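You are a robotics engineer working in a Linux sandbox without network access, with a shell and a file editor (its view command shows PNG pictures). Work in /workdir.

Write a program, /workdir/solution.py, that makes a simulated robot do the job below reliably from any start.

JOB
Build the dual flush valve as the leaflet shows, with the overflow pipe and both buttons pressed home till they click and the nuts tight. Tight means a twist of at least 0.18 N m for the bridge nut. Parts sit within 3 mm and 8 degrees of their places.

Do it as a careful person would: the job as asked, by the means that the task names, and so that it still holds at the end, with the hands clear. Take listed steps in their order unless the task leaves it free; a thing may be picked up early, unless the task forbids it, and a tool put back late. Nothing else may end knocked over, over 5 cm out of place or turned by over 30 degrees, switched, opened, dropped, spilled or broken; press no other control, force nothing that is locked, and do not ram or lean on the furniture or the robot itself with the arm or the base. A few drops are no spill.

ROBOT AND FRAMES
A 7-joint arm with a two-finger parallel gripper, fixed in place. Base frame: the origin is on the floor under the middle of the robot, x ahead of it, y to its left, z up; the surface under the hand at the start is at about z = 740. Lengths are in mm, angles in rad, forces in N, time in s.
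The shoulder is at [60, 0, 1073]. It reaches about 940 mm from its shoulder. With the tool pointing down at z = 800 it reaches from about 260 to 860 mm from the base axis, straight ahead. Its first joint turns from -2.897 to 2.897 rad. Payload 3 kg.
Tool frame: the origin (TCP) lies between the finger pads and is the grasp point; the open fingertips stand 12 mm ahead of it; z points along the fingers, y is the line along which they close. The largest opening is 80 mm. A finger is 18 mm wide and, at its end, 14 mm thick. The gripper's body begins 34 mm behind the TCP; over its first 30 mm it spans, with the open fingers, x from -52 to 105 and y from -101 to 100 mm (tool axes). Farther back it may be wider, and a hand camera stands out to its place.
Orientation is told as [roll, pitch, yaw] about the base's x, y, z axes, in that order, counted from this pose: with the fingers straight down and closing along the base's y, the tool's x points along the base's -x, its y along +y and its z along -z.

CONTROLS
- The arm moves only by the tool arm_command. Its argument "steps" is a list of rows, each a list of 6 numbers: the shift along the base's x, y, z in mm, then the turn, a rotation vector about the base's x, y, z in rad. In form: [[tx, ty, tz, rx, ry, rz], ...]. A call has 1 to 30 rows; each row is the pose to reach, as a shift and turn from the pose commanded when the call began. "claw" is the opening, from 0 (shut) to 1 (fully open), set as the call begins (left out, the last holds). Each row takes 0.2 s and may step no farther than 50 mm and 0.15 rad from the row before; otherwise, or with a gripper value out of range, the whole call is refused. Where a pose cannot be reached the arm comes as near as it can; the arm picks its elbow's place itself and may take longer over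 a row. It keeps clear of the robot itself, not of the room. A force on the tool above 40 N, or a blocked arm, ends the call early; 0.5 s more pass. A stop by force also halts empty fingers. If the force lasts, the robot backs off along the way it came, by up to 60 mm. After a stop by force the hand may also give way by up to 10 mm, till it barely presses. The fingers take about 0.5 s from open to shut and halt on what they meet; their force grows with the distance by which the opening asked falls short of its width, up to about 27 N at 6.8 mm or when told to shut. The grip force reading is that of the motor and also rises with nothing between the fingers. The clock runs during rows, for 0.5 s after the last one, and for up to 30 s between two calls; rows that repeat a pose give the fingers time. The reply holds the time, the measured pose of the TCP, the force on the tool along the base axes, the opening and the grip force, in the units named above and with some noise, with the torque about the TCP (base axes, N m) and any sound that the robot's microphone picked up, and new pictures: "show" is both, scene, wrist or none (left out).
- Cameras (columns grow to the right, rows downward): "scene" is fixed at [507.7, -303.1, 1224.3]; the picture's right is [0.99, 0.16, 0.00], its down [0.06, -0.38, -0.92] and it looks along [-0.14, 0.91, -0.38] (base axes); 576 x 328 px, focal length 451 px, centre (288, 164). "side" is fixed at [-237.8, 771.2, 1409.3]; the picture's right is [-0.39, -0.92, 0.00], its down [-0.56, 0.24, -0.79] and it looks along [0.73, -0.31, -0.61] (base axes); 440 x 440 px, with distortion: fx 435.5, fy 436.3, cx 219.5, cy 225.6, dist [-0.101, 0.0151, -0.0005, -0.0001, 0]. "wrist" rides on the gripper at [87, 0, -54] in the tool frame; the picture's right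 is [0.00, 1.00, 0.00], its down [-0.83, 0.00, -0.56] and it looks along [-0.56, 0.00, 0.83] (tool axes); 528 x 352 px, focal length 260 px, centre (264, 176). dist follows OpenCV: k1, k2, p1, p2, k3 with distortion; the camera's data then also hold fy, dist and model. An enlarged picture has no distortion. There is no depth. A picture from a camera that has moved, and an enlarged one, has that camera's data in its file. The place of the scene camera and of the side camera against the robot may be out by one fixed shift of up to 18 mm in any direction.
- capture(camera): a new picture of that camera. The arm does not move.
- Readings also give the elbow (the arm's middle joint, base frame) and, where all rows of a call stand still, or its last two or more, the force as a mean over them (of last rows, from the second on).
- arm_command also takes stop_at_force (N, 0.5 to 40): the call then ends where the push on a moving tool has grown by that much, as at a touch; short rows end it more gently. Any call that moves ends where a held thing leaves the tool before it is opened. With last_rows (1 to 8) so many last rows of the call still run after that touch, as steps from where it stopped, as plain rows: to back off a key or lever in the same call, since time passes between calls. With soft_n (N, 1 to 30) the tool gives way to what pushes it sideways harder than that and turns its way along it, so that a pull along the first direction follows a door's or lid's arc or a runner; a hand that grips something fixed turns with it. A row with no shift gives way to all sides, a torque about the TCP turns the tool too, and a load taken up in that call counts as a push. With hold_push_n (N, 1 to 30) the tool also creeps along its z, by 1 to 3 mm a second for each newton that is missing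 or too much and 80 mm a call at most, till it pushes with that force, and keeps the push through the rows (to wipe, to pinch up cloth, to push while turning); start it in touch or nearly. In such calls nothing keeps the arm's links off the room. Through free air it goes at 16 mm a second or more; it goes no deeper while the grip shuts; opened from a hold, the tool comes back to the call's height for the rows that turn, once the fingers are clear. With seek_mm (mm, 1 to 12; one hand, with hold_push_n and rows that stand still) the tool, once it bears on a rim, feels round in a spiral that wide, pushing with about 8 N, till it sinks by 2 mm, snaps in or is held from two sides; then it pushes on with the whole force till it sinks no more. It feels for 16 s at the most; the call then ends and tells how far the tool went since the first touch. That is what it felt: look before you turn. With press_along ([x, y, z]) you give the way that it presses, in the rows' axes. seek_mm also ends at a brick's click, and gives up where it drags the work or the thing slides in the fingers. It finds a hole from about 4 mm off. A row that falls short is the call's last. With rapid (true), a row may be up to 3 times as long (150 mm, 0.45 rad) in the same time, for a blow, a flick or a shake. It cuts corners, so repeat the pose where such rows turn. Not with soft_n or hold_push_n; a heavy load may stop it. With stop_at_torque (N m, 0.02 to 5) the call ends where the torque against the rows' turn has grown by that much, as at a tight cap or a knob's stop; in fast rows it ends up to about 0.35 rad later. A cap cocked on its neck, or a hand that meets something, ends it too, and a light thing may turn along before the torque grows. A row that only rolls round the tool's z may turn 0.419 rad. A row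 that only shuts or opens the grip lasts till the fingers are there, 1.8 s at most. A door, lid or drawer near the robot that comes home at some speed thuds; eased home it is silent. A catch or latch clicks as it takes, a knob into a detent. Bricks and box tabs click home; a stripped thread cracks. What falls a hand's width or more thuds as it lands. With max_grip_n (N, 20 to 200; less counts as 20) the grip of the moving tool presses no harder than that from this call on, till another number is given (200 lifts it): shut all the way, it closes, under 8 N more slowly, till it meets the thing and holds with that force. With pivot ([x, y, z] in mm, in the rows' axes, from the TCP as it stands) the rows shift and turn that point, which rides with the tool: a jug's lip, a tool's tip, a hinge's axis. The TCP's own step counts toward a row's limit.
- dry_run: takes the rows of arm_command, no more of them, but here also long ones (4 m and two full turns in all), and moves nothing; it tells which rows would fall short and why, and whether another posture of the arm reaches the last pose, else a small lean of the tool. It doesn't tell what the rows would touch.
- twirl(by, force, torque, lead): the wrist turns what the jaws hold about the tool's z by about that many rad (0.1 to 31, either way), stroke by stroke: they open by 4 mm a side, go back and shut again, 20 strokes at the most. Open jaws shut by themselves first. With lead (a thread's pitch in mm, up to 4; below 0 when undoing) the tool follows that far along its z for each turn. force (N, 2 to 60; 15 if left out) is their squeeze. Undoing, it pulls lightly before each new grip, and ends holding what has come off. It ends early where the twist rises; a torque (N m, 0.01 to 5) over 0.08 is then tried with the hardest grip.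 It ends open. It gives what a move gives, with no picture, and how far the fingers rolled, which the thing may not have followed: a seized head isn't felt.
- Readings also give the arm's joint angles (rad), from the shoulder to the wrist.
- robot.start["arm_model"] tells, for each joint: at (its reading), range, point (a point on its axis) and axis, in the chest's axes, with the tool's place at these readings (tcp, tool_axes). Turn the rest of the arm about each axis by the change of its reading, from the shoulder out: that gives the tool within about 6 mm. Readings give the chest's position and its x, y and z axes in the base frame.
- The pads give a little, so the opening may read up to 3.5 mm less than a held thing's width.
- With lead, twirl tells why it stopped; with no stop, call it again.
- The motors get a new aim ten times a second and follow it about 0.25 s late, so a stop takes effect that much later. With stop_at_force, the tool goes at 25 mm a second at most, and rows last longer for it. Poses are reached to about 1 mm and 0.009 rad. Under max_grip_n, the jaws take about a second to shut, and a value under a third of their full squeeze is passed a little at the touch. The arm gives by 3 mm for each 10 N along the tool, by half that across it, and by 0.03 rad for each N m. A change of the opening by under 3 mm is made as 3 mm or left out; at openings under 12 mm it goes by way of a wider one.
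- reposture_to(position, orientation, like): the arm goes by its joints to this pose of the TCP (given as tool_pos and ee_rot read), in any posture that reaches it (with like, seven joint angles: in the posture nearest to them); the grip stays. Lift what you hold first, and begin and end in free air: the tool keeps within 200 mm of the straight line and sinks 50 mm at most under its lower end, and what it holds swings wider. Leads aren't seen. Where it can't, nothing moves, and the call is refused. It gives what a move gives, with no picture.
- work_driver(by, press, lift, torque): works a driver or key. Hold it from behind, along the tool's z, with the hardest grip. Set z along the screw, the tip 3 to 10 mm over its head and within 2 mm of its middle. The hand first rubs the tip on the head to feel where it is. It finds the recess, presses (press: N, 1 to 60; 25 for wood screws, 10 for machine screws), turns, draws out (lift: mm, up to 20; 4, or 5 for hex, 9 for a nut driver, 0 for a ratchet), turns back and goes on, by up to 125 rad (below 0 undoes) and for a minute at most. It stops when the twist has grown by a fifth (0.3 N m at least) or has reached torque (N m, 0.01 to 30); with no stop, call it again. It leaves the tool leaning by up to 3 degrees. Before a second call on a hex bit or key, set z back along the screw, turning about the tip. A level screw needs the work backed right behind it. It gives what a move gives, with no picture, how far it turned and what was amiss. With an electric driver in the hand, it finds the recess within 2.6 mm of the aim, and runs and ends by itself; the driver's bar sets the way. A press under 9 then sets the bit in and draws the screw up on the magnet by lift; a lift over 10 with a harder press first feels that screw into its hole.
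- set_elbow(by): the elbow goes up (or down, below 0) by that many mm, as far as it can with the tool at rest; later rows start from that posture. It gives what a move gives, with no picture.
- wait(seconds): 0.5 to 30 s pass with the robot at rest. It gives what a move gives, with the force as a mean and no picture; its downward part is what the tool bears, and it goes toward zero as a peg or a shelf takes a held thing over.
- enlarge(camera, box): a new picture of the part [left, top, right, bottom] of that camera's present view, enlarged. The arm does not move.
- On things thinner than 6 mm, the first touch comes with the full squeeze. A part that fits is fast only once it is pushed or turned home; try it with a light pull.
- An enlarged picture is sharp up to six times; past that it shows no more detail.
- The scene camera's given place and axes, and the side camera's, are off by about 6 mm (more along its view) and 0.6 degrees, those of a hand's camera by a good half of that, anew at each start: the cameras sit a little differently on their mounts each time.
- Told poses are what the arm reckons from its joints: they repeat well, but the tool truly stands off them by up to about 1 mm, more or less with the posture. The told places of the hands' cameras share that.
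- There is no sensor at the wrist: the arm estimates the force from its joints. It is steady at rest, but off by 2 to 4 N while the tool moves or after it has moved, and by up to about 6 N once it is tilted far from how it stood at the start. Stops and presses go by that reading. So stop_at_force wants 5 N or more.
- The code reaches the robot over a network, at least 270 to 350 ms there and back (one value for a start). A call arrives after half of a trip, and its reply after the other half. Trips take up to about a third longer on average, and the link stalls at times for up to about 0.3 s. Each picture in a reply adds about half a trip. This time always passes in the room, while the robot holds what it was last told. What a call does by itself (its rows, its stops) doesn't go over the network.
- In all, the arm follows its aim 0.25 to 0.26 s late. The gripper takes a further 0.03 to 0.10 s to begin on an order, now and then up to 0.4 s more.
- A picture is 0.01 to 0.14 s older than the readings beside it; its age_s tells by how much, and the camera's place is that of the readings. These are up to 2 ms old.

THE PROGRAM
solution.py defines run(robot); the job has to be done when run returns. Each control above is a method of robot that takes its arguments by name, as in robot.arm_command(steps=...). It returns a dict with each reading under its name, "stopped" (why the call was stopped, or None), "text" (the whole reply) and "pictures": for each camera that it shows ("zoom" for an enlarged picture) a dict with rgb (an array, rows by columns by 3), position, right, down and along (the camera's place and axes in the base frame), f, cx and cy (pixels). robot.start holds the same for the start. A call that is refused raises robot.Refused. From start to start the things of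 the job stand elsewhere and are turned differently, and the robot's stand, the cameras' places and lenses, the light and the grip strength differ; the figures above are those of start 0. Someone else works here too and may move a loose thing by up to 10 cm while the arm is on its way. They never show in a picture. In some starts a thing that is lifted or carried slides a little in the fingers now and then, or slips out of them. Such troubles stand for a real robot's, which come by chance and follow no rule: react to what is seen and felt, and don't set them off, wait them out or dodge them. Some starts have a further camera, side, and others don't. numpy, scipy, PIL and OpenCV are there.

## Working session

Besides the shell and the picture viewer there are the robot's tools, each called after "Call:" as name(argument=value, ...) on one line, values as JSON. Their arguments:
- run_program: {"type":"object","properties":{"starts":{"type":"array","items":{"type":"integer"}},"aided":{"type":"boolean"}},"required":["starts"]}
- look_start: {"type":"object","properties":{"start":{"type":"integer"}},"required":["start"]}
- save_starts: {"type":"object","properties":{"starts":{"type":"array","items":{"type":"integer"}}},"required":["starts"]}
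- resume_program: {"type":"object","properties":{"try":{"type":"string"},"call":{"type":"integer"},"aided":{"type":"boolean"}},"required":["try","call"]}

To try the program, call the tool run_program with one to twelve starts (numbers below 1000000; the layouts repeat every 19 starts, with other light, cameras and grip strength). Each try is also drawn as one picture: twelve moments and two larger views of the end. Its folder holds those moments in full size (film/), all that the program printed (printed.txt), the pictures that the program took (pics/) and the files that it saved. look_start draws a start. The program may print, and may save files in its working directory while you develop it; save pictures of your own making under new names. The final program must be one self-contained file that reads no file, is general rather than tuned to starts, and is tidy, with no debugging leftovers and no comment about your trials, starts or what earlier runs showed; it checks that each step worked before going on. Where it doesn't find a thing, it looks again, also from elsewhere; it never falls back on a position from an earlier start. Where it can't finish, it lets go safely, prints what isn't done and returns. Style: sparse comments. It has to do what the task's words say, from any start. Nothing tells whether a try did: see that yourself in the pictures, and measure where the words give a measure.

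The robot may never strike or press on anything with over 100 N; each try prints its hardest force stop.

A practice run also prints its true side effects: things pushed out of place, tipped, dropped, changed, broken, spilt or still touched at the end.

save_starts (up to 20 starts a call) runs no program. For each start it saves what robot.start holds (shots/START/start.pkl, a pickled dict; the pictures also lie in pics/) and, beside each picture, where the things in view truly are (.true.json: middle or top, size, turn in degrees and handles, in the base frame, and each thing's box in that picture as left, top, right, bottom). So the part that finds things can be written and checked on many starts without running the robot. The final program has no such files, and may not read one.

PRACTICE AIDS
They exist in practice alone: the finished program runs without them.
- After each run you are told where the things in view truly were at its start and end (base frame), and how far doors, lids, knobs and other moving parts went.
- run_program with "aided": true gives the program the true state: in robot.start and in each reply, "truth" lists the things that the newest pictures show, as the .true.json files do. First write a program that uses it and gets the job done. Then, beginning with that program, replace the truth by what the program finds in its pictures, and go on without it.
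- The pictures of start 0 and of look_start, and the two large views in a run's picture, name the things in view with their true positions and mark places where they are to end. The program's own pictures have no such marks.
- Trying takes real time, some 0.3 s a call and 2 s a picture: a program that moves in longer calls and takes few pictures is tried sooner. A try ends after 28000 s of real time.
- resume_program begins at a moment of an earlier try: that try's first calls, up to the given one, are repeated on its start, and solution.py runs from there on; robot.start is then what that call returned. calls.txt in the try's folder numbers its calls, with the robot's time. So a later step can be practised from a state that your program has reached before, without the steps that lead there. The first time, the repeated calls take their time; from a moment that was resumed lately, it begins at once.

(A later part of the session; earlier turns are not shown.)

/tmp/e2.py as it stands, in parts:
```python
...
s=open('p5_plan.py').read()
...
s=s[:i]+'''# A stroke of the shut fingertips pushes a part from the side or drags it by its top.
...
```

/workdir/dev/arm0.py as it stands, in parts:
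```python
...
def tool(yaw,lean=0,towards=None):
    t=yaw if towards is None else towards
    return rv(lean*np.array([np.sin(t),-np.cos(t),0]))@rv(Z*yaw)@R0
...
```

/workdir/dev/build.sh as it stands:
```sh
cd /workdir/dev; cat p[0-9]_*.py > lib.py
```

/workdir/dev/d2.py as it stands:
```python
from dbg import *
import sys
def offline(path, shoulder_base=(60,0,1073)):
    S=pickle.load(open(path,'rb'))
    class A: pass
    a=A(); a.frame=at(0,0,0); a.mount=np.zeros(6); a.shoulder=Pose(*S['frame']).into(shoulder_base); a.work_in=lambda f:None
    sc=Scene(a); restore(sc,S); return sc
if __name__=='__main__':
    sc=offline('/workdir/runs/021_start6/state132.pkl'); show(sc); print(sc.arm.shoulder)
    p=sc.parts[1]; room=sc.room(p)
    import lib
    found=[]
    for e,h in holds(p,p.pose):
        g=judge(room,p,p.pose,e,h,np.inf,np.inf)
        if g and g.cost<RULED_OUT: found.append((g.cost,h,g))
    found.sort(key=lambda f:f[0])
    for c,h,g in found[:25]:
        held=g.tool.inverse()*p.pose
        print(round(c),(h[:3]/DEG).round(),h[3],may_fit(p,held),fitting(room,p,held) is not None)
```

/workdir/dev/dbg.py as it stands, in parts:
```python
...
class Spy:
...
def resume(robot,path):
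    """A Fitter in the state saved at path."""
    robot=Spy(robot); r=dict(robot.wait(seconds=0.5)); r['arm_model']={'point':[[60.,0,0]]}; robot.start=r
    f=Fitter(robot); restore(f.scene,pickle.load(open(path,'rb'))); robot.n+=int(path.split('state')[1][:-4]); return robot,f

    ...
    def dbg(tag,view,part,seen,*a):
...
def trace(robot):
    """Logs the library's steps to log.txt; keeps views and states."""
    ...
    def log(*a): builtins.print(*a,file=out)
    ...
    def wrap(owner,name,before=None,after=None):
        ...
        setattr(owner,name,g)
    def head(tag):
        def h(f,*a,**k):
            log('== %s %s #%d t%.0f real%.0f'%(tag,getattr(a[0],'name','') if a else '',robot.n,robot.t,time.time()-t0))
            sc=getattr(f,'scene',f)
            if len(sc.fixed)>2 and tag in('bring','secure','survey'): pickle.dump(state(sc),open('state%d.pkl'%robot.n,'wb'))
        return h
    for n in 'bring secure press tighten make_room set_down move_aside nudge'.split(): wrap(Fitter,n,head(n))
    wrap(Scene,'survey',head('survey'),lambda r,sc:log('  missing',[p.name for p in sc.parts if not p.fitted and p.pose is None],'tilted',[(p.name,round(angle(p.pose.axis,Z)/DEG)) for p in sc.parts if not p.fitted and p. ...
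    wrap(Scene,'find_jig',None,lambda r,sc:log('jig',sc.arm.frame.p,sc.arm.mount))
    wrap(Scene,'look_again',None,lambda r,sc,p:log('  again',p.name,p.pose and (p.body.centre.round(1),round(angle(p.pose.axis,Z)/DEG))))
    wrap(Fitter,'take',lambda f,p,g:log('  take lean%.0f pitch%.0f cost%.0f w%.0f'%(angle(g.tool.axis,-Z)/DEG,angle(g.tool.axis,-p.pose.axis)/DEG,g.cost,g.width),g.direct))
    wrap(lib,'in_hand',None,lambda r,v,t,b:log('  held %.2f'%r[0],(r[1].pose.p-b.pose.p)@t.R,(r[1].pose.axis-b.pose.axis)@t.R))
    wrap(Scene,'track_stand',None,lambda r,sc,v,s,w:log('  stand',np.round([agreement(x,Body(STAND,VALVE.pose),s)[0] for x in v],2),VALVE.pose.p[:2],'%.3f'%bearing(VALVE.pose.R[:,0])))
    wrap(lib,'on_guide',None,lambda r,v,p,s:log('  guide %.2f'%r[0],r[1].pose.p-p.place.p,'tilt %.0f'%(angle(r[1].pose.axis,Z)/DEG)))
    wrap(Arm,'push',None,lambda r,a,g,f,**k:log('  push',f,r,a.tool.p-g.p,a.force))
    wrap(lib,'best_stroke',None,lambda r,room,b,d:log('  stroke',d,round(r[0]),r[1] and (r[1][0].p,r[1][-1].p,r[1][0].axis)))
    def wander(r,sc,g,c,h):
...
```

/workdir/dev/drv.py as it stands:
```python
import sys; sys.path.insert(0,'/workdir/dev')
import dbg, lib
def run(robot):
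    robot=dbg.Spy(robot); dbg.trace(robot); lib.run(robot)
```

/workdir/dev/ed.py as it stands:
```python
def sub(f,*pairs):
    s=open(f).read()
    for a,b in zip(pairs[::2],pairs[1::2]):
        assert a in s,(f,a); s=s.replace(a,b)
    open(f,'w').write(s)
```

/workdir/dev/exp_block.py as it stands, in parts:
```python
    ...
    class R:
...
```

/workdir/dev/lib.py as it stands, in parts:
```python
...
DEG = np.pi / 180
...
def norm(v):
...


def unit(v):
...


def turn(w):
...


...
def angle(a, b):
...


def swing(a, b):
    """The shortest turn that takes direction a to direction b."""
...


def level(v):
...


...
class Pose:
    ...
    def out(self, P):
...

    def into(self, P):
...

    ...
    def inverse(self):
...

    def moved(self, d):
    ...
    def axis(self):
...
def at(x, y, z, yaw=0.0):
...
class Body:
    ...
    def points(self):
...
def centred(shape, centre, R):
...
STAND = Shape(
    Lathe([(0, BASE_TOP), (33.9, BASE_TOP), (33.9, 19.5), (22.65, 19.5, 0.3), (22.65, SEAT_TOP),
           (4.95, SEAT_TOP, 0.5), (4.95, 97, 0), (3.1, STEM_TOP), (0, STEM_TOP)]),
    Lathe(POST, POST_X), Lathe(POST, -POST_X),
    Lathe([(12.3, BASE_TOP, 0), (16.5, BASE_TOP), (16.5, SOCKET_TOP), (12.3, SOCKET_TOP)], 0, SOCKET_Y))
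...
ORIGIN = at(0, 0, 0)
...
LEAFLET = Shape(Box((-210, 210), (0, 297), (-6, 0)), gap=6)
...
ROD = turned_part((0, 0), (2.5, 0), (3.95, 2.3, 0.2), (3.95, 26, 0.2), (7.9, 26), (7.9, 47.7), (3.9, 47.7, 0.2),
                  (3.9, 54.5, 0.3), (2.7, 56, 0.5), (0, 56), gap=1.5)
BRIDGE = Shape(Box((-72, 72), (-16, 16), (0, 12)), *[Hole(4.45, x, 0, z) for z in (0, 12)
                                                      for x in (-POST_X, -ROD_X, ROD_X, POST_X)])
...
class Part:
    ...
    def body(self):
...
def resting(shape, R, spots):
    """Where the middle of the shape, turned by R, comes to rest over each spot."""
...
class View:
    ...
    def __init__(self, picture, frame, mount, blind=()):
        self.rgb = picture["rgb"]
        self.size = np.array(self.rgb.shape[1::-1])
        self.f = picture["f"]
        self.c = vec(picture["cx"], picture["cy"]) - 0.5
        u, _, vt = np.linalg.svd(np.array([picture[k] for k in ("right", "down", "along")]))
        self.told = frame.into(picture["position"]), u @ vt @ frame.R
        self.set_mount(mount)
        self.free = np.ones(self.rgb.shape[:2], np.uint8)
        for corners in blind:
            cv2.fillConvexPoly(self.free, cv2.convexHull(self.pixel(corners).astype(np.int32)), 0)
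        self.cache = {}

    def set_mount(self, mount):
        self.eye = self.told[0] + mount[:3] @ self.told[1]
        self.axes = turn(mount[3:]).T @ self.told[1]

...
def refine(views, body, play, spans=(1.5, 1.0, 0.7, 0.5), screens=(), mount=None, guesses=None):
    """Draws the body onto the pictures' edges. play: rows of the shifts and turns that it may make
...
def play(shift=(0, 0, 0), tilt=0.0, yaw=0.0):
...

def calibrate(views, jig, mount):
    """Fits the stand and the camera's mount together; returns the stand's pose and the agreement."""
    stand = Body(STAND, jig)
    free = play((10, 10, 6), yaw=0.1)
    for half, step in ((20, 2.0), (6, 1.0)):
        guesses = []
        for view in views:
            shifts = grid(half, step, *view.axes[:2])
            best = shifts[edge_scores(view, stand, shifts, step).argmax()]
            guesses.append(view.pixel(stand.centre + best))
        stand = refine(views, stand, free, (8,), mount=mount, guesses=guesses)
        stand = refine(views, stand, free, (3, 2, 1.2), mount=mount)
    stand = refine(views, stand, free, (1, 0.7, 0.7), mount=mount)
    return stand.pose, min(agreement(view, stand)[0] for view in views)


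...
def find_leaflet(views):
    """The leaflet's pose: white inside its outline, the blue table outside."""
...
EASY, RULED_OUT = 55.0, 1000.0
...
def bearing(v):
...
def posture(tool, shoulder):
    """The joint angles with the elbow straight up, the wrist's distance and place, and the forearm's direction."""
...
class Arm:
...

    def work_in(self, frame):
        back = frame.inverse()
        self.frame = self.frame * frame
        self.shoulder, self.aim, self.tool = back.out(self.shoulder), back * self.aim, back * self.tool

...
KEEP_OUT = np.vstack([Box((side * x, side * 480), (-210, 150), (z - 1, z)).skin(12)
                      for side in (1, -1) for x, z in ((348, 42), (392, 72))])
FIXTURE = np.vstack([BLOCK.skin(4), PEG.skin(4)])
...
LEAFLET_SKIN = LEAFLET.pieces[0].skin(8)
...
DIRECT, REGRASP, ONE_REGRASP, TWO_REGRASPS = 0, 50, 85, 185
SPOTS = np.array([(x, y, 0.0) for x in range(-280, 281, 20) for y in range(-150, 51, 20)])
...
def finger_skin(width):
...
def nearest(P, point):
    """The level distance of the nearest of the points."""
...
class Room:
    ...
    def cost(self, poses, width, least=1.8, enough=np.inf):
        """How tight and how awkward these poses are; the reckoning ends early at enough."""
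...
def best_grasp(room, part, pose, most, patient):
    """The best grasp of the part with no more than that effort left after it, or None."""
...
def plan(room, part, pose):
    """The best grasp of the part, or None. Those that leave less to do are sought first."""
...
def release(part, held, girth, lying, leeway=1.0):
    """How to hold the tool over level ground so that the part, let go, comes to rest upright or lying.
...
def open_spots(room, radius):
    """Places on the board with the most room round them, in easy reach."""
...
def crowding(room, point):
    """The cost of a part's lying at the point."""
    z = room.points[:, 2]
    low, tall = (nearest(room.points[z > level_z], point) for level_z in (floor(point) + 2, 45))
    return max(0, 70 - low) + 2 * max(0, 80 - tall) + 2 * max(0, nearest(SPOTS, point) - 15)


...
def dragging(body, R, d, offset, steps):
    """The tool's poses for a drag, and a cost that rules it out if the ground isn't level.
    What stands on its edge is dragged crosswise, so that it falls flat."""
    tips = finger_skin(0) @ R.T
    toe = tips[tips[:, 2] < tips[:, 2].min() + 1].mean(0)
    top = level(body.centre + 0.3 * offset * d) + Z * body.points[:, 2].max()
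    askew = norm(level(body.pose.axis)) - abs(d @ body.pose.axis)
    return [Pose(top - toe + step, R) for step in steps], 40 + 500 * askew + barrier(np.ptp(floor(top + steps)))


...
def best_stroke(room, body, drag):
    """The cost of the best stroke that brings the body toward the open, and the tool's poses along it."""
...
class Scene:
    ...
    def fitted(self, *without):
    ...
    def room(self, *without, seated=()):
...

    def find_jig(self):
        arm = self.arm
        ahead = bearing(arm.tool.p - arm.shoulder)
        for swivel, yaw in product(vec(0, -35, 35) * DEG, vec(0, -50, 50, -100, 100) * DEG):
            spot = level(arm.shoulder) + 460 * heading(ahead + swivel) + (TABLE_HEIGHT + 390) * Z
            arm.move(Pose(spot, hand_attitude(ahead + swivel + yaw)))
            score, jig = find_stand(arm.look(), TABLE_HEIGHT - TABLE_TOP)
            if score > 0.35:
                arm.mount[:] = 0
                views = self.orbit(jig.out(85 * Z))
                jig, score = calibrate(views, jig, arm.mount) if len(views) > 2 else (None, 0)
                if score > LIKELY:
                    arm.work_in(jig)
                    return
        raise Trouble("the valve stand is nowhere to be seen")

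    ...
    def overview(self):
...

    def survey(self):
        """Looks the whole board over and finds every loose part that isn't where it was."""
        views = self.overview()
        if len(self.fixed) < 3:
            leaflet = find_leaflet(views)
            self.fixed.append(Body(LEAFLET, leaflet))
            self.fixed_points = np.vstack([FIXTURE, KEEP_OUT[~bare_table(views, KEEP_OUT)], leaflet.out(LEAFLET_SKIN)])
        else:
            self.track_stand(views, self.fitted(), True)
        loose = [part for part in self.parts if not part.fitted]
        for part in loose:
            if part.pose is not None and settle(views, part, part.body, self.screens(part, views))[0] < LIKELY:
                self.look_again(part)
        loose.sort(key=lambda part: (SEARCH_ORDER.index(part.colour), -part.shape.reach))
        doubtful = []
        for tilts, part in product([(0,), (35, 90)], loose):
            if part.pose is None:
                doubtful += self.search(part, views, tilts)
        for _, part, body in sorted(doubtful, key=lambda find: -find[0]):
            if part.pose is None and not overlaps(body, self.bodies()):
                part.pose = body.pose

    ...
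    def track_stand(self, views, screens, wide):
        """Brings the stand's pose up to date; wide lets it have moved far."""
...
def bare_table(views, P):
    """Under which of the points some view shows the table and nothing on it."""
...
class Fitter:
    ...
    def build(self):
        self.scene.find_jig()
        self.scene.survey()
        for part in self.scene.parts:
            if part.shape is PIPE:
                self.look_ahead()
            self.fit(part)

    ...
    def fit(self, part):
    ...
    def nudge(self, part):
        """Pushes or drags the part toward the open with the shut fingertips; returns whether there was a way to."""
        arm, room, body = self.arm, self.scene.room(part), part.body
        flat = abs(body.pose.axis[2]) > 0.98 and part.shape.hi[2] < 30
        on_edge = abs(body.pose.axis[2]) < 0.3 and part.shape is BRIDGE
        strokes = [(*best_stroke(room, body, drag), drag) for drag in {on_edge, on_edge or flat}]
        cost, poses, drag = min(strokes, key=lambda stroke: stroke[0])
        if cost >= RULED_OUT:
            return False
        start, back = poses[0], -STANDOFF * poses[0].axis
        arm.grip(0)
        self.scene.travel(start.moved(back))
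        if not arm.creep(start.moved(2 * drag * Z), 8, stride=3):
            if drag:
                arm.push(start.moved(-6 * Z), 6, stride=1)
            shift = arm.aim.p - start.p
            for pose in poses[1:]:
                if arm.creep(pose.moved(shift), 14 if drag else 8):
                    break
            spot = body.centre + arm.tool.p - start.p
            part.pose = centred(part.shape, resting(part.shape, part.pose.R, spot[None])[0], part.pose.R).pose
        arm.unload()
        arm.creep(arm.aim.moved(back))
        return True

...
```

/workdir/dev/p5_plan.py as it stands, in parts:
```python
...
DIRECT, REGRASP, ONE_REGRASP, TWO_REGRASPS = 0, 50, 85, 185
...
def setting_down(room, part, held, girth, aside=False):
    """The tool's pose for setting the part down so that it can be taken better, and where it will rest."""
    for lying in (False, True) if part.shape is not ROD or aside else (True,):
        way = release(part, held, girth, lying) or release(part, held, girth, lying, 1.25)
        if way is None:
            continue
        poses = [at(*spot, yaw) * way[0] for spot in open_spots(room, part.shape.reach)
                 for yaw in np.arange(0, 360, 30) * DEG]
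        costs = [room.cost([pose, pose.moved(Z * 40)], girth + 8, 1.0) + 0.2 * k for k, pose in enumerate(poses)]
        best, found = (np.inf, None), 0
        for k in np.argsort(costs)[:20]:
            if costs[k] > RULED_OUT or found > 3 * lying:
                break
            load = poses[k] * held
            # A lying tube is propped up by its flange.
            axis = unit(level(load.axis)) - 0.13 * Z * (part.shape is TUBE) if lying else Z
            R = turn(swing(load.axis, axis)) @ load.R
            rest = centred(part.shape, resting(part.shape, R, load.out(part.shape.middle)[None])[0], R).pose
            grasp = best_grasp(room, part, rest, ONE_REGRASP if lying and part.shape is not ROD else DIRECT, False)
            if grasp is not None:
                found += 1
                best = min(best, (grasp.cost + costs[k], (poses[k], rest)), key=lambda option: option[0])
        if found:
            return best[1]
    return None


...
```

```bash
cd /workdir/dev; export OMP_NUM_THREADS=1 OPENBLAS_NUM_THREADS=1; cp lib.py ../solution_backup_v8.py; python - <<'E'
from ed import sub
sub('p2_vision.py','''        self.told = frame.into(picture["position"]), u @ vt @ frame.R
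        self.set_mount(mount)
''','''        self.told = picture["position"], u @ vt
        self.work_in(frame, mount)
''','''    def set_mount(self, mount):
''','''    def work_in(self, frame, mount):
        self.told = frame.into(self.told[0]), self.told[1] @ frame.R
        self.set_mount(mount)

    def set_mount(self, mount):
''','''    stand = Body(STAND, jig)
    free = play((10, 10, 6), yaw=0.1)
''','''    stand = Body(STAND, jig)
''','stand = refine(views, stand, free, (8,)','stand = refine(views, stand, JIG_PLAY, (8,)',
'stand = refine(views, stand, free, (3, 2','stand = refine(views, stand, JIG_PLAY, (3, 2',
'stand = refine(views, stand, free, (1, 0.7','stand = refine(views, stand, JIG_PLAY, (1, 0.7',
'''def calibrate(views, jig, mount):''','''JIG_PLAY = play((10, 10, 6), yaw=0.1)


def calibrate(views, jig, mount):''')
sub('p4_arm.py','''    def work_in(self, frame):
        back = frame.inverse()
''','''    def work_in(self, frame, views=()):
        for view in views:
            view.work_in(frame, self.mount)
        back = frame.inverse()
''')
sub('p6_job.py','''    def find_jig(self):
        arm = self.arm
''','''    def find_jig(self):
        """Sets the arm to work in the stand's frame; returns the views that were taken of the stand."""
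        arm = self.arm
''','''                    arm.work_in(jig)
                    return
''','''                    arm.work_in(jig, views)
                    return views
''','''    def survey(self):
        """Looks the whole board over and finds every loose part that isn't where it was."""
        views = self.overview()
        if len(self.fixed) < 3:
            leaflet = find_leaflet(views)
            self.fixed.append(Body(LEAFLET, leaflet))
            self.fixed_points = np.vstack([FIXTURE, KEEP_OUT[~bare_table(views, KEEP_OUT)], leaflet.out(LEAFLET_SKIN)])
        else:
            self.track_stand(views, self.fitted(), True)
        loose =''','''    def explore(self):
        """The first look round. The overview shows the stand off centre, which pins down the camera's roll."""
        orbit = self.find_jig()
        views = self.overview()
        stand = refine(orbit + views, Body(STAND, ORIGIN), JIG_PLAY, (3, 2, 1.2, 1, 0.7, 0.7), mount=self.arm.mount)
        self.arm.work_in(stand.pose, views)
        leaflet = find_leaflet(views)
        self.fixed.append(Body(LEAFLET, leaflet))
        self.fixed_points = np.vstack([FIXTURE, KEEP_OUT[~bare_table(views, KEEP_OUT)], leaflet.out(LEAFLET_SKIN)])
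        self.find_parts(views)

    def survey(self):
        views = self.overview()
        self.track_stand(views, self.fitted(), True)
        self.find_parts(views)

    def find_parts(self, views):
        """Finds every loose part that isn't where it was."""
        loose =''')
sub('p7_work.py','''        self.scene.find_jig()
        self.scene.survey()
''','''        self.scene.explore()
''','''        on_edge = abs(body.pose.axis[2]) < 0.3 and part.shape is BRIDGE
        strokes = [(*best_stroke(room, body, drag), drag) for drag in {on_edge, on_edge or flat}]
''','''        lying = abs(body.pose.axis[2]) < 0.3
        strokes = [(*best_stroke(room, body, drag), drag) for drag in {lying and part.shape is BRIDGE, lying or flat}]
''')
sub('p5_plan.py','''    What stands on its edge is dragged crosswise, so that it falls flat."""
    tips = finger_skin(0) @ R.T
    toe = tips[tips[:, 2] < tips[:, 2].min() + 1].mean(0)
    top = level(body.centre + 0.3 * offset * d) + Z * body.points[:, 2].max()
    askew = norm(level(body.pose.axis)) - abs(d @ body.pose.axis)
''','''    What lies on its side is dragged along its axis, by the back of its top: it slides or falls flat."""
    tips, P = finger_skin(0) @ R.T, body.points
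    toe = tips[tips[:, 2] < tips[:, 2].min() + 1].mean(0)
    summit, lying = P[:, 2].max(), norm(level(body.pose.axis))
    top = level(P[P[:, 2] > summit - 1].mean(0) + (0.3 * offset - 3.5 * lying) * d) + Z * summit
    askew = lying - abs(d @ body.pose.axis)
''','''    return max(0, 70 - low) + 2 * max(0, 80 - tall) + 2 * max(0, nearest(SPOTS, point) - 15)
''','''    remote = max(0, nearest(SPOTS, point) - 15) + max(0, norm(level(point - room.shoulder)) - 820)
    return max(0, 70 - low) + 2 * max(0, 80 - tall) + 2 * remote
''')
sub('dbg.py',"""    wrap(Scene,'survey',head('survey'),lambda r,sc:log(""","""    wrap(Scene,'survey',head('survey')); wrap(Scene,'find_parts',None,lambda r,sc,v:log(""",
"""    wrap(Scene,'find_jig',None,""","""    wrap(Scene,'explore',None,lambda r,sc:log('jig2',sc.arm.frame.p,bearing(sc.arm.frame.R[:,0])/DEG,sc.arm.mount*[1,1,1,1e3,1e3,1e3]))
    wrap(Scene,'find_jig',None,""")
E
sh build.sh; cat > r6.py <<'E'
from d2 import *
for n in sys.argv[1:]:
    sc=offline('/workdir/runs/040_start503/state%s.pkl'%n); p=sc.parts[1]; room=sc.room(p)
    for drag in (False,True):
        c,P=best_stroke(room,p.body,drag); print(n,drag,round(c),P and (P[0].p,P[-1].p,P[0].axis,posture(P[0],room.shoulder)[1]),flush=True)
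E
(python r6.py 249 362 > /tmp/a.txt & python r6.py 433 305 > /tmp/b.txt; wait); cat /tmp/a.txt /tmp/b.txt; cat exp_block.py; cat stress.py
```

```text
249 False 1563 (array([-190.84,  117.7 ,   10.54]), array([-214.32,  122.67,   10.54]), array([-0.05,  0.52, -0.86]), 704.9529965011776)
249 True 300 (array([-245.59,  115.53,   48.7 ]), array([-245.95,   82.17,   48.7 ]), array([-0.32,  0.5 , -0.81]), 704.9207630522109)
362 False 1814 (array([-196.47,   97.55,   12.26]), array([-216.4 ,  110.91,   12.26]), array([ 0.16,  0.45, -0.88]), 705.8174692442684)
362 True 301 (array([-245.41,  115.31,   48.66]), array([-245.79,   82.3 ,   48.66]), array([-0.32,  0.5 , -0.81]), 704.6936725055425)
433 False 1912 (array([-209.13,  134.59,    9.67]), array([-235.18,  131.9 ,    9.67]), array([-0.11,  0.43, -0.9 ]), 732.2212482127643)
433 True 360 (array([-262.62,  116.75,   50.25]), array([-267.42,   86.61,   50.25]), array([-0.29,  0.6 , -0.75]), 704.6846772795725)
305 False 1544 (array([-188.08,  123.62,   10.37]), array([-216.43,  126.8 ,   10.37]), array([-0.04,  0.54, -0.84]), 707.8908522871656)
305 True 300 (array([-245.55,  115.55,   48.67]), array([-245.91,   82.19,   48.67]), array([-0.32,  0.5 , -0.81]), 704.9319722951495)
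import sys; sys.path.insert(0,'/workdir/dev')
from lib import *
np.set_printoptions(precision=2, suppress=True, linewidth=200)
def run(robot):
    print(robot.start['text'][:300])
    r=dict(robot.wait(seconds=0.5)); r['arm_model']={'point':[[60.,0,0]]}
    class R:
        start=r; Refused=robot.Refused
        def __getattr__(s,n): return getattr(robot,n)
    arm=Arm(R())
    def show(tag):
        print(tag,'stopped',arm.reply['stopped'],'\n   p',arm.tool.p,'axis',arm.tool.axis,'x',arm.tool.R[:,0],'\n   q',np.array(arm.reply['joint angles']),'elbow',arm.reply['elbow'],'\n   model',posture(arm.tool,arm.shoulder)[0],'strain',strain(arm.tool,arm.shoulder))
    show('start')
    arm.creep(arm.aim.moved(6*Z)); show('creep')
    arm.straighten(120); show('straightened')
    arm.move(arm.aim.moved(40*Z)); show('move up')
import sys,os,re; sys.path.insert(0,'/workdir/dev')
import dbg, lib
from lib import *
PLAN={100:(0,7,9,11),101:(1,8,10,12),102:(2,5,7,10),103:(3,6,8,11),104:(4,7,9,12),105:(5,8,10,11),106:(0,1,7,12),107:(2,6,8,9),
300:(2,7,10),301:(3,8,11),302:(4,6,12),303:(0,7,9),304:(1,8,11),305:(5,7,12),306:(6,8,9),307:(2,10,11)}
def run(robot):
    robot=dbg.Spy(robot); dbg.trace(robot)
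    m=re.search(r'start(\d+)',os.getcwd()); n=int(m[1]) if m else -1; P=set(PLAN.get(n,())); rng=np.random.default_rng(n)
    lib.print('stress',P,os.getcwd())
    travel,survey=Scene.travel,Scene.survey; lost=[]
    def trav(sc,goal,carried=None,held=None):
        k=sc.parts.index(carried) if carried else -1; arm=sc.arm
        if carried and norm(level((goal*held).p-carried.place.p))<10 and k in P:
            P.remove(k); lost[:]=[carried]
            f,a,b,*_=sc.room(carried).route(arm.aim,goal,arm.width,Body(carried.shape,held))
            arm.move(f); arm.move(a); way=course(a,b,arm.shoulder,8,0.03); r=rng.uniform(45,115 if n<300 else 150)
            i=next((i for i,w in enumerate(way) if norm(level((w*held).p))<r),len(way)//2); i=max(0,min(i,len(way)-5))
            arm.move(way[i])
            arm.move(way[min(len(way)-1,i+3)],claw=min(1,(arm.width+6)/80)); arm.grip(0)
            raise Trouble('STRESS drop of %s at %s'%(carried.name,(way[i]*held).p.round()))
        travel(sc,goal,carried,held)
    def surv(sc):
        survey(sc)
        for p in lost:
            for name,t in robot.truth.items():
                if p.name.split()[-1] in name and (p.shape is NUT or p.name.split()[0] in name):
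                    dbg.print('  TRUTH',name,sc.arm.frame.into(t['centre']),t.get('tilt'),'SEEN',p.pose and (p.body.centre,round(angle(p.pose.axis,Z)/DEG)))
    Scene.travel,Scene.survey=trav,surv
    lib.run(robot)
```

```bash
cd /workdir/dev; cat > exp_far.py <<'E'
import sys; sys.path.insert(0,'/workdir/dev')
import dbg, lib
from lib import *
def run(robot):
    robot,f=dbg.resume(robot,'/workdir/runs/040_start503/state249.pkl'); dbg.trace(robot)
    f.scene.parts[0].done=True
    f.fit(f.scene.parts[1]); print('tube done')
E
cp exp_far.py ../solution.py; sed -n 245,251p ../runs/040_start503/calls.txt
```

```text
245 412.5 s enlarge
246 413.8 s arm_command
247 416.7 s arm_command
248 417.8 s arm_command
249 418.1 s enlarge
250 422.4 s arm_command
251 423.5 s arm_command
```

Call:
resume_program(try="040_start503", call=249)

```text
start 503: the program crashed; ended at 2285 s after 911 calls; force stops 0; side effects: flush tube is still touched; picture: runs/041_start503/film.png
truly, at the start (base frame, mm): flush seal middle [437.0, 663.0, 761.0], turned -45.0 degrees; lift tube middle [409.0, 764.0, 789.0], turned -7.0 degrees; ballast ring middle [366.0, 561.0, 754.0], turned 70.0 degrees; large float middle [287.0, 639.0, 762.0], turned -144.0 degrees; small float middle [161.0, 615.0, 758.0], turned -64.0 degrees; valve bridge middle [543.0, 303.0, 755.0], turned -45.0 degrees; green push rod middle [643.0, 497.0, 777.0], turned -11.0 degrees; blue push rod middle [387.0, 477.0, 777.0], turned 139.0 degrees; overflow pipe middle [296.0, 713.0, 801.0], turned -45.0 degrees; bridge nut middle [505.0, 267.0, 752.0], turned -56.0 degrees; small flush button middle [337.0, 496.0, 756.0], turned 124.0 degrees; bridge nut middle [646.0, 305.0, 756.0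], turned 70.0 degrees; large flush button middle [581.0, 356.0, 756.0], turned -112.0 degrees
truly, at the end (base frame, mm): flush seal middle [514.0, 543.0, 827.0], turned -33.0 degrees; lift tube middle [440.0, 800.0, 786.0], turned -70.0 degrees; ballast ring middle [366.0, 561.0, 754.0], turned 70.0 degrees; large float middle [287.0, 639.0, 762.0], turned -144.0 degrees; small float middle [161.0, 615.0, 758.0], turned -64.0 degrees; valve bridge middle [543.0, 303.0, 755.0], turned -45.0 degrees; green push rod middle [643.0, 497.0, 777.0], turned -11.0 degrees; blue push rod middle [387.0, 477.0, 777.0], turned 139.0 degrees; overflow pipe middle [296.0, 713.0, 801.0], turned -45.0 degrees; bridge nut middle [505.0, 266.0, 752.0], turned -56.0 degrees; small flush button middle [337.0, 496.0, 756.0], turned 125.0 degrees; bridge nut middle [646.0, 305.0, 756.0], turned 71.0 degrees; large flush button middle [581.0, 356.0, 756.0], turned -112.0 degrees; flush valve stand middle [523.0, 552.0, 831.0], turned -45.0 degrees; small red t-shirt middle [165.0, 852.0, 774.0], its own corners (two of the hem, then the upper outer ends) [[196.0, 838.0, 753.0], [182.0, 861.0, 745.0], [185.0, 955.0, 745.0], [114.0, 762.0, 746.0]], the middle of its top edge [122.0, 871.0, 746.0], 21% lying open; dry washing basket middle [165.0, 851.0, 765.0], turned -45.0 degrees
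Setback: there is no place for the lift tube.
Setback: there is no place for the lift tube.
Setback: there is no place for the lift tube.
Setback: the lift tube didn't come along.
Setback: the arm stopped on its way (stopped in row 18: the held thing left the tool).
Setback: there is no place for the lift tube.
Setback: there is no place for the lift tube.
Setback: there is no place for the lift tube.
Traceback (most recent call last):
  File "solution.py", line 7, in run
    f.fit(f.scene.parts[1]); print('tube done')
    ~~~~~^^^^^^^^^^^^^^^^^^
  File "/workdir/dev/lib.py", line 1875, in fit
    self.attempt(self.secure if part.fitted else self.bring, part)
    ~~~~~~~~~~~~^^^^^^^^^^^^^^^^^^^^^^^^^^^^^^^^^^^^^^^^^^^^^^^^^^
  File "/workdir/dev/lib.py", line 1883, in attempt
    step(part)
    ~~~~^^^^^^
  File "/workdir/dev/dbg.py", line 64, in g
    r=f(*a,**k)
  File "/workdir/dev/lib.py", line 1909, in bring
    self.set_down() if tool is None else self.put_on(tool)
    ~~~~~~~~~~~~~^^
  File "/workdir/dev/dbg.py", line 64, in g
    r=f(*a,**k)
  File "/workdir/dev/lib.py", line 2003, in set_down
    raise Trouble(f"there is no place for the {load.part.name}")
lib.Trouble: there is no place for the lift tube
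```

```bash
cd /workdir; cp solution_backup_v8.py solution.py; grep -v "wander" runs/041_start503/log.txt | cut -c1-200 | head -70; ls runs/041_start503
```

```text
== bring lift tube #250 t420 real0
    id lift tube [254, 257] 0.64 [-234.  151.    7.] 97
  again lift tube (array([-234. ,  151.2,    6.7]), 97)
== nudge lift tube #257 t429 real51
  stroke False 1819 (array([-196.52,   97.68,   12.26]), array([-216.45,  111.04,   12.26]), array([ 0.16,  0.45, -0.88]))
  stroke True 299 (array([-245.3 ,  116.9 ,   49.42]), array([-248.3 ,   82.97,   49.42]), array([-0.31,  0.51, -0.8 ]))
  push 6 False [-0.17  0.29  3.73] [ 1.34 -0.35  6.1 ]
== bring lift tube #275 t490 real126
    id lift tube [280, 282] 0.65 [-237.  128.    6.] 97
  again lift tube (array([-237.2,  127.6,    6.4]), 97)
  take lean35 pitch130 cost221 w36 False
  held 0.76 [ 0.16  0.01 -0.36] [-0.01  0.    0.01]
== set_down  #292 t534 real168
Setback: there is no place for the lift tube.
== survey  #300 t563 real213
  stand [0.77 0.62 0.7  0.67 0.69 0.  ] [-0.02 -0.04] 0.001
  missing [] tilted [('lift tube', 97), ('small float', 26), ('right bridge nut', 46)]
== bring lift tube #347 t614 real256
    id lift tube [350, 354] 0.68 [-238.  127.    7.] 97
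  again lift tube (array([-238.3,  127.4,    6.6]), 97)
  take lean36 pitch131 cost212 w36 False
  held 0.79 [ 0.18 -0.13 -0.35] [-0.01  0.    0.02]
== set_down  #364 t663 real300
Setback: there is no place for the lift tube.
== survey  #372 t690 real337
  stand [0.76 0.56 0.7  0.6  0.69 0.56] [-0.03  0.01] 0.000
  missing [] tilted [('lift tube', 97), ('small float', 26), ('right bridge nut', 46)]
== bring lift tube #421 t742 real384
    id lift tube [424, 427] 0.71 [-239.  128.    7.] 97
  again lift tube (array([-239. ,  127.7,    6.6]), 97)
  take lean36 pitch131 cost228 w36 False
  held 0.77 [-0.02  0.23 -0.05] [-0.01  0.    0.01]
== set_down  #436 t789 real422
Setback: there is no place for the lift tube.
== survey  #444 t816 real461
  stand [0.75 0.6  0.65 0.65 0.72 0.62] [-0.02 -0.14] -0.001
  missing [] tilted [('lift tube', 97), ('small float', 26), ('right bridge nut', 46)]
== bring lift tube #495 t872 real506
    id lift tube [499, 503] 0.65 [-240.  128.    6.] 97
  again lift tube (array([-240.2,  128.2,    6.1]), 97)
  take lean34 pitch129 cost250 w35 False
  #512 arm_command ['stop_at_force'] F [0.0, -2.2, -0.3] w 0.0 ['stopped in row 6: the held thing left the tool; the commanded pose is now the measured one']
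Setback: the lift tube didn't come along.
== survey  #515 t927 real546
  stand [0.78 0.71 0.67 0.68 0.66 0.  ] [ 0.04 -0.11] 0.001
    id lift tube [565, 569] 0.69 [-246.  128.    6.] 97
  again lift tube (array([-245.6,  127.6,    6.4]), 97)
  missing [] tilted [('lift tube', 97), ('small float', 26), ('right bridge nut', 46)]
== bring lift tube #569 t993 real596
    id lift tube [574, 577] 0.67 [-245.  127.    7.] 97
  again lift tube (array([-245.4,  127.3,    7. ]), 97)
  take lean38 pitch131 cost269 w36 False
  held 0.87 [ 0.27 -0.19 -0.6 ] [-0.01  0.    0.02]
== set_down  #586 t1036 real631
  #587 arm_command ['stop_at_force'] F [0.3, -1.0, -1.0] w 0.0 ['stopped in row 18: the held thing left the tool; the commanded pose is now the measured one']
Setback: the arm stopped on its way (stopped in row 18: the held thing left the tool).
== survey  #591 t1063 real665
  stand [0.71 0.61 0.71 0.65 0.7  0.64] [ 0.16 -0.03] 0.001
  again lift tube None
    id lift tube pan 0.67 [-296.  147.    7.] 98
    id lift tube [652, 656] 0.64 [-297.  147.    6.] 98
  missing [] tilted [('lift tube', 98), ('small float', 26), ('right bridge nut', 46)]
== bring lift tube #656 t1174 real771
    id lift tube [660, 665] 0.60 [-296.  147.    7.] 98
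  again lift tube (array([-296.6,  146.7,    6.5]), 97)
== nudge lift tube #665 t1188 real827
  stroke False 1979 (array([-264.23,   92.41,   20.47]), array([-283.07,  107.28,   20.47]), array([-0.1 ,  0.49, -0.87]))
  stroke True 740 (array([-309.  ,  107.31,   51.3 ]), array([-262.09,   80.86,   51.3 ]), array([-0.48,  0.59, -0.65]))
  push 6 False [0.02 0.57 4.45] [ 2.26 -0.71  6.4 ]
== bring lift tube #685 t1252 real901
calls.txt
film
film.png
log.txt
pics
printed.txt
solution.py
state1006.pkl
state1029.pkl
state1071.pkl
state1096.pkl
state1144.pkl
state250.pkl
state275.pkl
state300.pkl
state347.pkl
state372.pkl
state421.pkl
state444.pkl
state495.pkl
state515.pkl
state569.pkl
state591.pkl
state656.pkl
state685.pkl
state693.pkl
state736.pkl
state816.pkl
state839.pkl
state865.pkl
state881.pkl
state909.pkl
state933.pkl
state956.pkl
views.pkl
```

```bash
cd /workdir/dev; export OMP_NUM_THREADS=1 OPENBLAS_NUM_THREADS=1; grep -v "wander" ../runs/041_start503/log.txt | cut -c1-200 | sed -n 70,150p; cat > r7.py <<'E'
from d2 import *
sc=offline('/workdir/runs/041_start503/state347.pkl'); p=part=sc.parts[1]; room=sc.room(p)
g=plan(room,p,p.pose); held=g.tool.inverse()*p.pose; girth=g.girth; print(g.cost,angle(held.axis,-Z)/DEG)
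way=release(part,held,girth,True); print(release(part,held,girth,False),way[1],angle(way[0].axis,-Z)/DEG)
spots=open_spots(room,part.shape.reach); print(spots)
keys=[(i,y) for i in range(len(spots)) for y in range(0,360,30)]
poses=[at(*spots[i],y*DEG)*way[0] for i,y in keys]
costs=[room.cost([pose,pose.moved(Z*40)],girth+8,1.0)+.2*k for k,pose in enumerate(poses)]
for k in np.argsort(costs):
    if costs[k]>RULED_OUT: break
    load=poses[k]*held; axis=unit(level(load.axis))-.13*Z; R=turn(swing(load.axis,axis))@load.R
    rest=centred(part.shape,resting(part.shape,R,load.out(part.shape.middle)[None])[0],R).pose
    t0=time.time(); q=best_grasp(room,part,rest,ONE_REGRASP,False)
    print(keys[k],round(costs[k]),'rel %.0f'%(((bearing(axis)-bearing(rest.p-room.shoulder))/DEG+180)%360-180),q and round(q.cost),'%.1fs'%(time.time()-t0),flush=True)
E
timeout 500 python r7.py
```

```text
== bring lift tube #685 t1252 real901
  again lift tube None
== survey  #693 t1269 real912
  stand [0.75 0.73 0.7  0.64 0.71 0.68] [ 0.   -0.15] -0.001
  missing ['lift tube'] tilted [('small float', 26), ('right bridge nut', 46)]
== survey  #736 t1310 real999
  straightened #755 () [0.581, 0.227, -0.003, 1.899, -0.002, 1.19, 0.054] [ 180. -146.  261.]
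  stand [0.76 0.73 0.72 0.67 0.68 0.  ] [-0.12 -0.15] -0.000
    id lift tube [788, 792] 0.68 [-285.  139.    7.] 97
  missing [] tilted [('lift tube', 97), ('small float', 26), ('right bridge nut', 46)]
    id lift tube [797, 801] 0.61 [-285.  139.    7.] 97
  again lift tube (array([-285.1,  138.7,    6.7]), 97)
== nudge lift tube #801 t1434 real1128
  stroke False 1746 (array([-254.44,  121.66,   11.51]), array([-277.8 ,  116.19,   11.51]), array([-0.36,  0.46, -0.81]))
  stroke True 463 (array([-292.29,  107.26,   47.69]), array([-301.95,   89.14,   47.69]), array([-0.32,  0.53, -0.78]))
  push 6 False [-0.7   0.76  4.56] [ 0.14 -2.97  5.  ]
== bring lift tube #816 t1491 real1203
    id lift tube [820, 823] 0.65 [-293.  128.    7.] 97
  again lift tube (array([-292.6,  127.9,    6.7]), 97)
== nudge lift tube #823 t1502 real1255
  stroke False 1762 (array([-257.13,  116.09,   10.29]), array([-279.51,  107.41,   10.29]), array([-0.27,  0.42, -0.87]))
  stroke True 694 (array([-301.67,   92.57,   47.6 ]), array([-283.22,   84.85,   47.6 ]), array([-0.25,  0.51, -0.82]))
  push 6 False [-0.17  0.25  4.85] [ 1.27 -4.53  6.7 ]
== bring lift tube #839 t1564 real1340
    id lift tube [844, 848] 0.68 [-286.  127.    7.] 98
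  again lift tube (array([-286. ,  127.2,    6.7]), 98)
== nudge lift tube #848 t1579 real1388
  stroke False 1628 (array([-240.14,  102.02,   10.44]), array([-263.7 ,  106.6 ,   10.44]), array([-0.14,  0.49, -0.86]))
  stroke True 607 (array([-281.77,   97.55,   48.55]), array([-263.73,   88.92,   48.55]), array([-0.1 ,  0.55, -0.83]))
  push 6 False [0.86 0.48 4.5 ] [2.05 0.49 7.4 ]
== bring lift tube #865 t1638 real1457
    id lift tube [870, 873] 0.65 [-273.  127.    6.] 97
  again lift tube (array([-272.7,  127.2,    6.5]), 97)
== nudge lift tube #873 t1654 real1507
  stroke False 465 (array([-237.38,  109.07,   10.87]), array([-260.99,  104.72,   10.87]), array([-0.04,  0.54, -0.84]))
  stroke True 547 (array([-275.71,   96.49,   48.15]), array([-292.07,   84.99,   48.15]), array([-0.19,  0.49, -0.85]))
== bring lift tube #881 t1706 real1574
    id lift tube [887, 891] 0.61 [-290.  127.    6.] 98
  again lift tube (array([-289.8,  127.5,    6.3]), 98)
== nudge lift tube #891 t1724 real1629
  stroke False 1748 (array([-250.8 ,   89.38,   19.49]), array([-273.24,   97.89,   19.49]), array([-0.11,  0.41, -0.9 ]))
  stroke True 629 (array([-301.05,   94.84,   47.46]), array([-283.73,   84.83,   47.46]), array([-0.26,  0.52, -0.81]))
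  push 6 True [ 0.34 -0.04 -0.41] [ 2.05  0.21 -1.3 ]
== bring lift tube #909 t1788 real1706
    id lift tube [913, 917] 0.49 [-250.  133.    8.] 96
  again lift tube (array([-250.2,  132.6,    7.6]), 96)
== nudge lift tube #917 t1806 real1754
  stroke False 388 (array([-193.24,  108.5 ,   10.62]), array([-224.3 ,  109.11,   10.62]), array([-0.17,  0.38, -0.91]))
  stroke True 287 (array([-240.58,  106.17,   47.42]), array([-233.1 ,   87.63,   47.42]), array([-0.19,  0.44, -0.88]))
  push 6 True [0.2  0.12 0.23] [-0.07 -1.48  0.1 ]
== bring lift tube #933 t1864 real1828
    id lift tube [937, 939] 0.60 [-233.  127.    7.] 97
  again lift tube (array([-233.5,  127.3,    6.6]), 97)
  take lean34 pitch129 cost215 w36 False
  held 0.78 [ 0.3   0.01 -0.55] [-0.01  0.    0.01]
== set_down  #948 t1906 real1861
Setback: there is no place for the lift tube.
== survey  #956 t1933 real1893
  stand [0.75 0.57 0.73 0.62 0.65 0.7 ] [-0.08 -0.08] -0.000
  missing [] tilted [('lift tube', 97), ('small float', 26), ('right bridge nut', 46)]
== bring lift tube #1006 t1988 real1934
    id lift tube [1009, 1012] 0.68 [-234.  128.    6.] 97
  again lift tube (array([-234.4,  128. ,    6.2]), 97)
  take lean34 pitch129 cost220 w36 False
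  held 0.65 [ 0.87  0.24 -1.58] [-0.02 -0.    0.02]
== set_down  #1022 t2036 real1970
Setback: there is no place for the lift tube.
== survey  #1029 t2062 real2004
  stand [0.78 0.64 0.73 0.63 0.7  0.67] [ 0.08 -0.16] -0.001
  missing [] tilted [('lift tube', 97), ('small float', 26), ('right bridge nut', 46)]
== bring lift tube #1071 t2106 real2042
    id lift tube [1075, 1079] 0.70 [-234.  128.    6.] 97
  again lift tube (array([-234.2,  128.4,    6.4]), 97)
  take lean35 pitch130 cost225 w36 False
  held 0.73 [ 0.36  0.   -0.67] [-0.01 -0.    0.01]
== set_down  #1089 t2157 real2083
Setback: there is no place for the lift tube.
== survey  #1096 t2183 real2121
  stand [0.76 0.65 0.7  0.67 0.62 0.  ] [ 0.01 -0.05] 0.000
  missing [] tilted [('lift tube', 97), ('small float', 26), ('right bridge nut', 46)]
== bring lift tube #1144 t2237 real2167
219.90381987607697 128.12681692240335
None 0.0 38.12681692240334
[array([  40., -130.,    0.]), array([280.,  10.,   0.]), array([-240.,   50.,    0.])]
(0, 0) 37 rel 90 None 2.9s
(1, 240) 41 rel -15 None 3.3s
(1, 210) 42 rel -47 None 3.0s
(0, 330) 42 rel 60 None 3.0s
```

```bash
cd /workdir/dev; export OMP_NUM_THREADS=1 OPENBLAS_NUM_THREADS=1; python - <<'E'
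from ed import sub
sub('p5_plan.py','''    for lying in (False, True) if part.shape is not ROD or aside else (True,):
''','''    aims = [(False, DIRECT)] if part.shape is not ROD or aside else []
    for lying, most in aims + [(True, DIRECT if part.shape is ROD else ONE_REGRASP), (True, TWO_REGRASPS)]:
''','''ONE_REGRASP if lying and part.shape is not ROD else DIRECT, False)''','''most, False)''')
E
sh build.sh; cat > r8.py <<'E'
from d2 import *
sc=offline('/workdir/runs/041_start503/state%s.pkl'%sys.argv[1]); p=sc.parts[1]; room=sc.room(p); pose=p.pose
for n in range(6):
    t0=time.time(); g=plan(room,p,pose)
    if not g: print('FAIL'); break
    held=g.tool.inverse()*pose; print('grasp lean %.0f pitch %.0f cost %.0f'%(angle(g.tool.axis,-Z)/DEG,angle(held.axis,-Z)/DEG,g.cost))
    if g.direct: break
    r=setting_down(room,p,held,g.girth)
    if not r: print('NOSET'); break
    tool,pose=r; print('  ->',pose.p,pose.axis,'%.0fs'%(time.time()-t0),flush=True)
E
(python r8.py 347 > /tmp/a.txt & python r8.py 1006 > /tmp/b.txt; wait); cat /tmp/a.txt /tmp/b.txt
```

```text
grasp lean 34 pitch 128 cost 220
  -> [  79.65 -130.98   21.34] [-0.99  0.02 -0.13] 36s
grasp lean 0 pitch 97 cost 157
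  -> [   5.65 -149.83   21.34] [ 0.86  0.5  -0.13] 48s
grasp lean 41 pitch 58 cost 115
  -> [   0.33 -130.     21.33] [ 0.99  0.   -0.13] 13s
grasp lean 37 pitch 61 cost 112
  -> [  40. -130.    0.] [-0.  0.  1.] 3s
grasp lean 0 pitch 0 cost 19
grasp lean 39 pitch 136 cost 216
  -> [  79.67 -129.98   21.37] [-0.99 -0.   -0.13] 29s
grasp lean 0 pitch 97 cost 157
  -> [   5.65 -149.83   21.37] [ 0.86  0.5  -0.13] 49s
grasp lean 40 pitch 59 cost 115
  -> [   0.33 -130.24   21.34] [ 0.99  0.01 -0.13] 13s
grasp lean 37 pitch 61 cost 112
  -> [  40. -130.    0.] [0. 0. 1.] 3s
grasp lean 0 pitch 0 cost 19
```

```bash
cd /workdir; cp dev/lib.py solution_backup_v9.py; cp dev/drv.py solution.py; python -c "
import sys; sys.path.insert(0,'dev'); import dbg, lib; print('ok')"; awk 'length>120' dev/lib.py | wc -l
```

```text
ok
0
```

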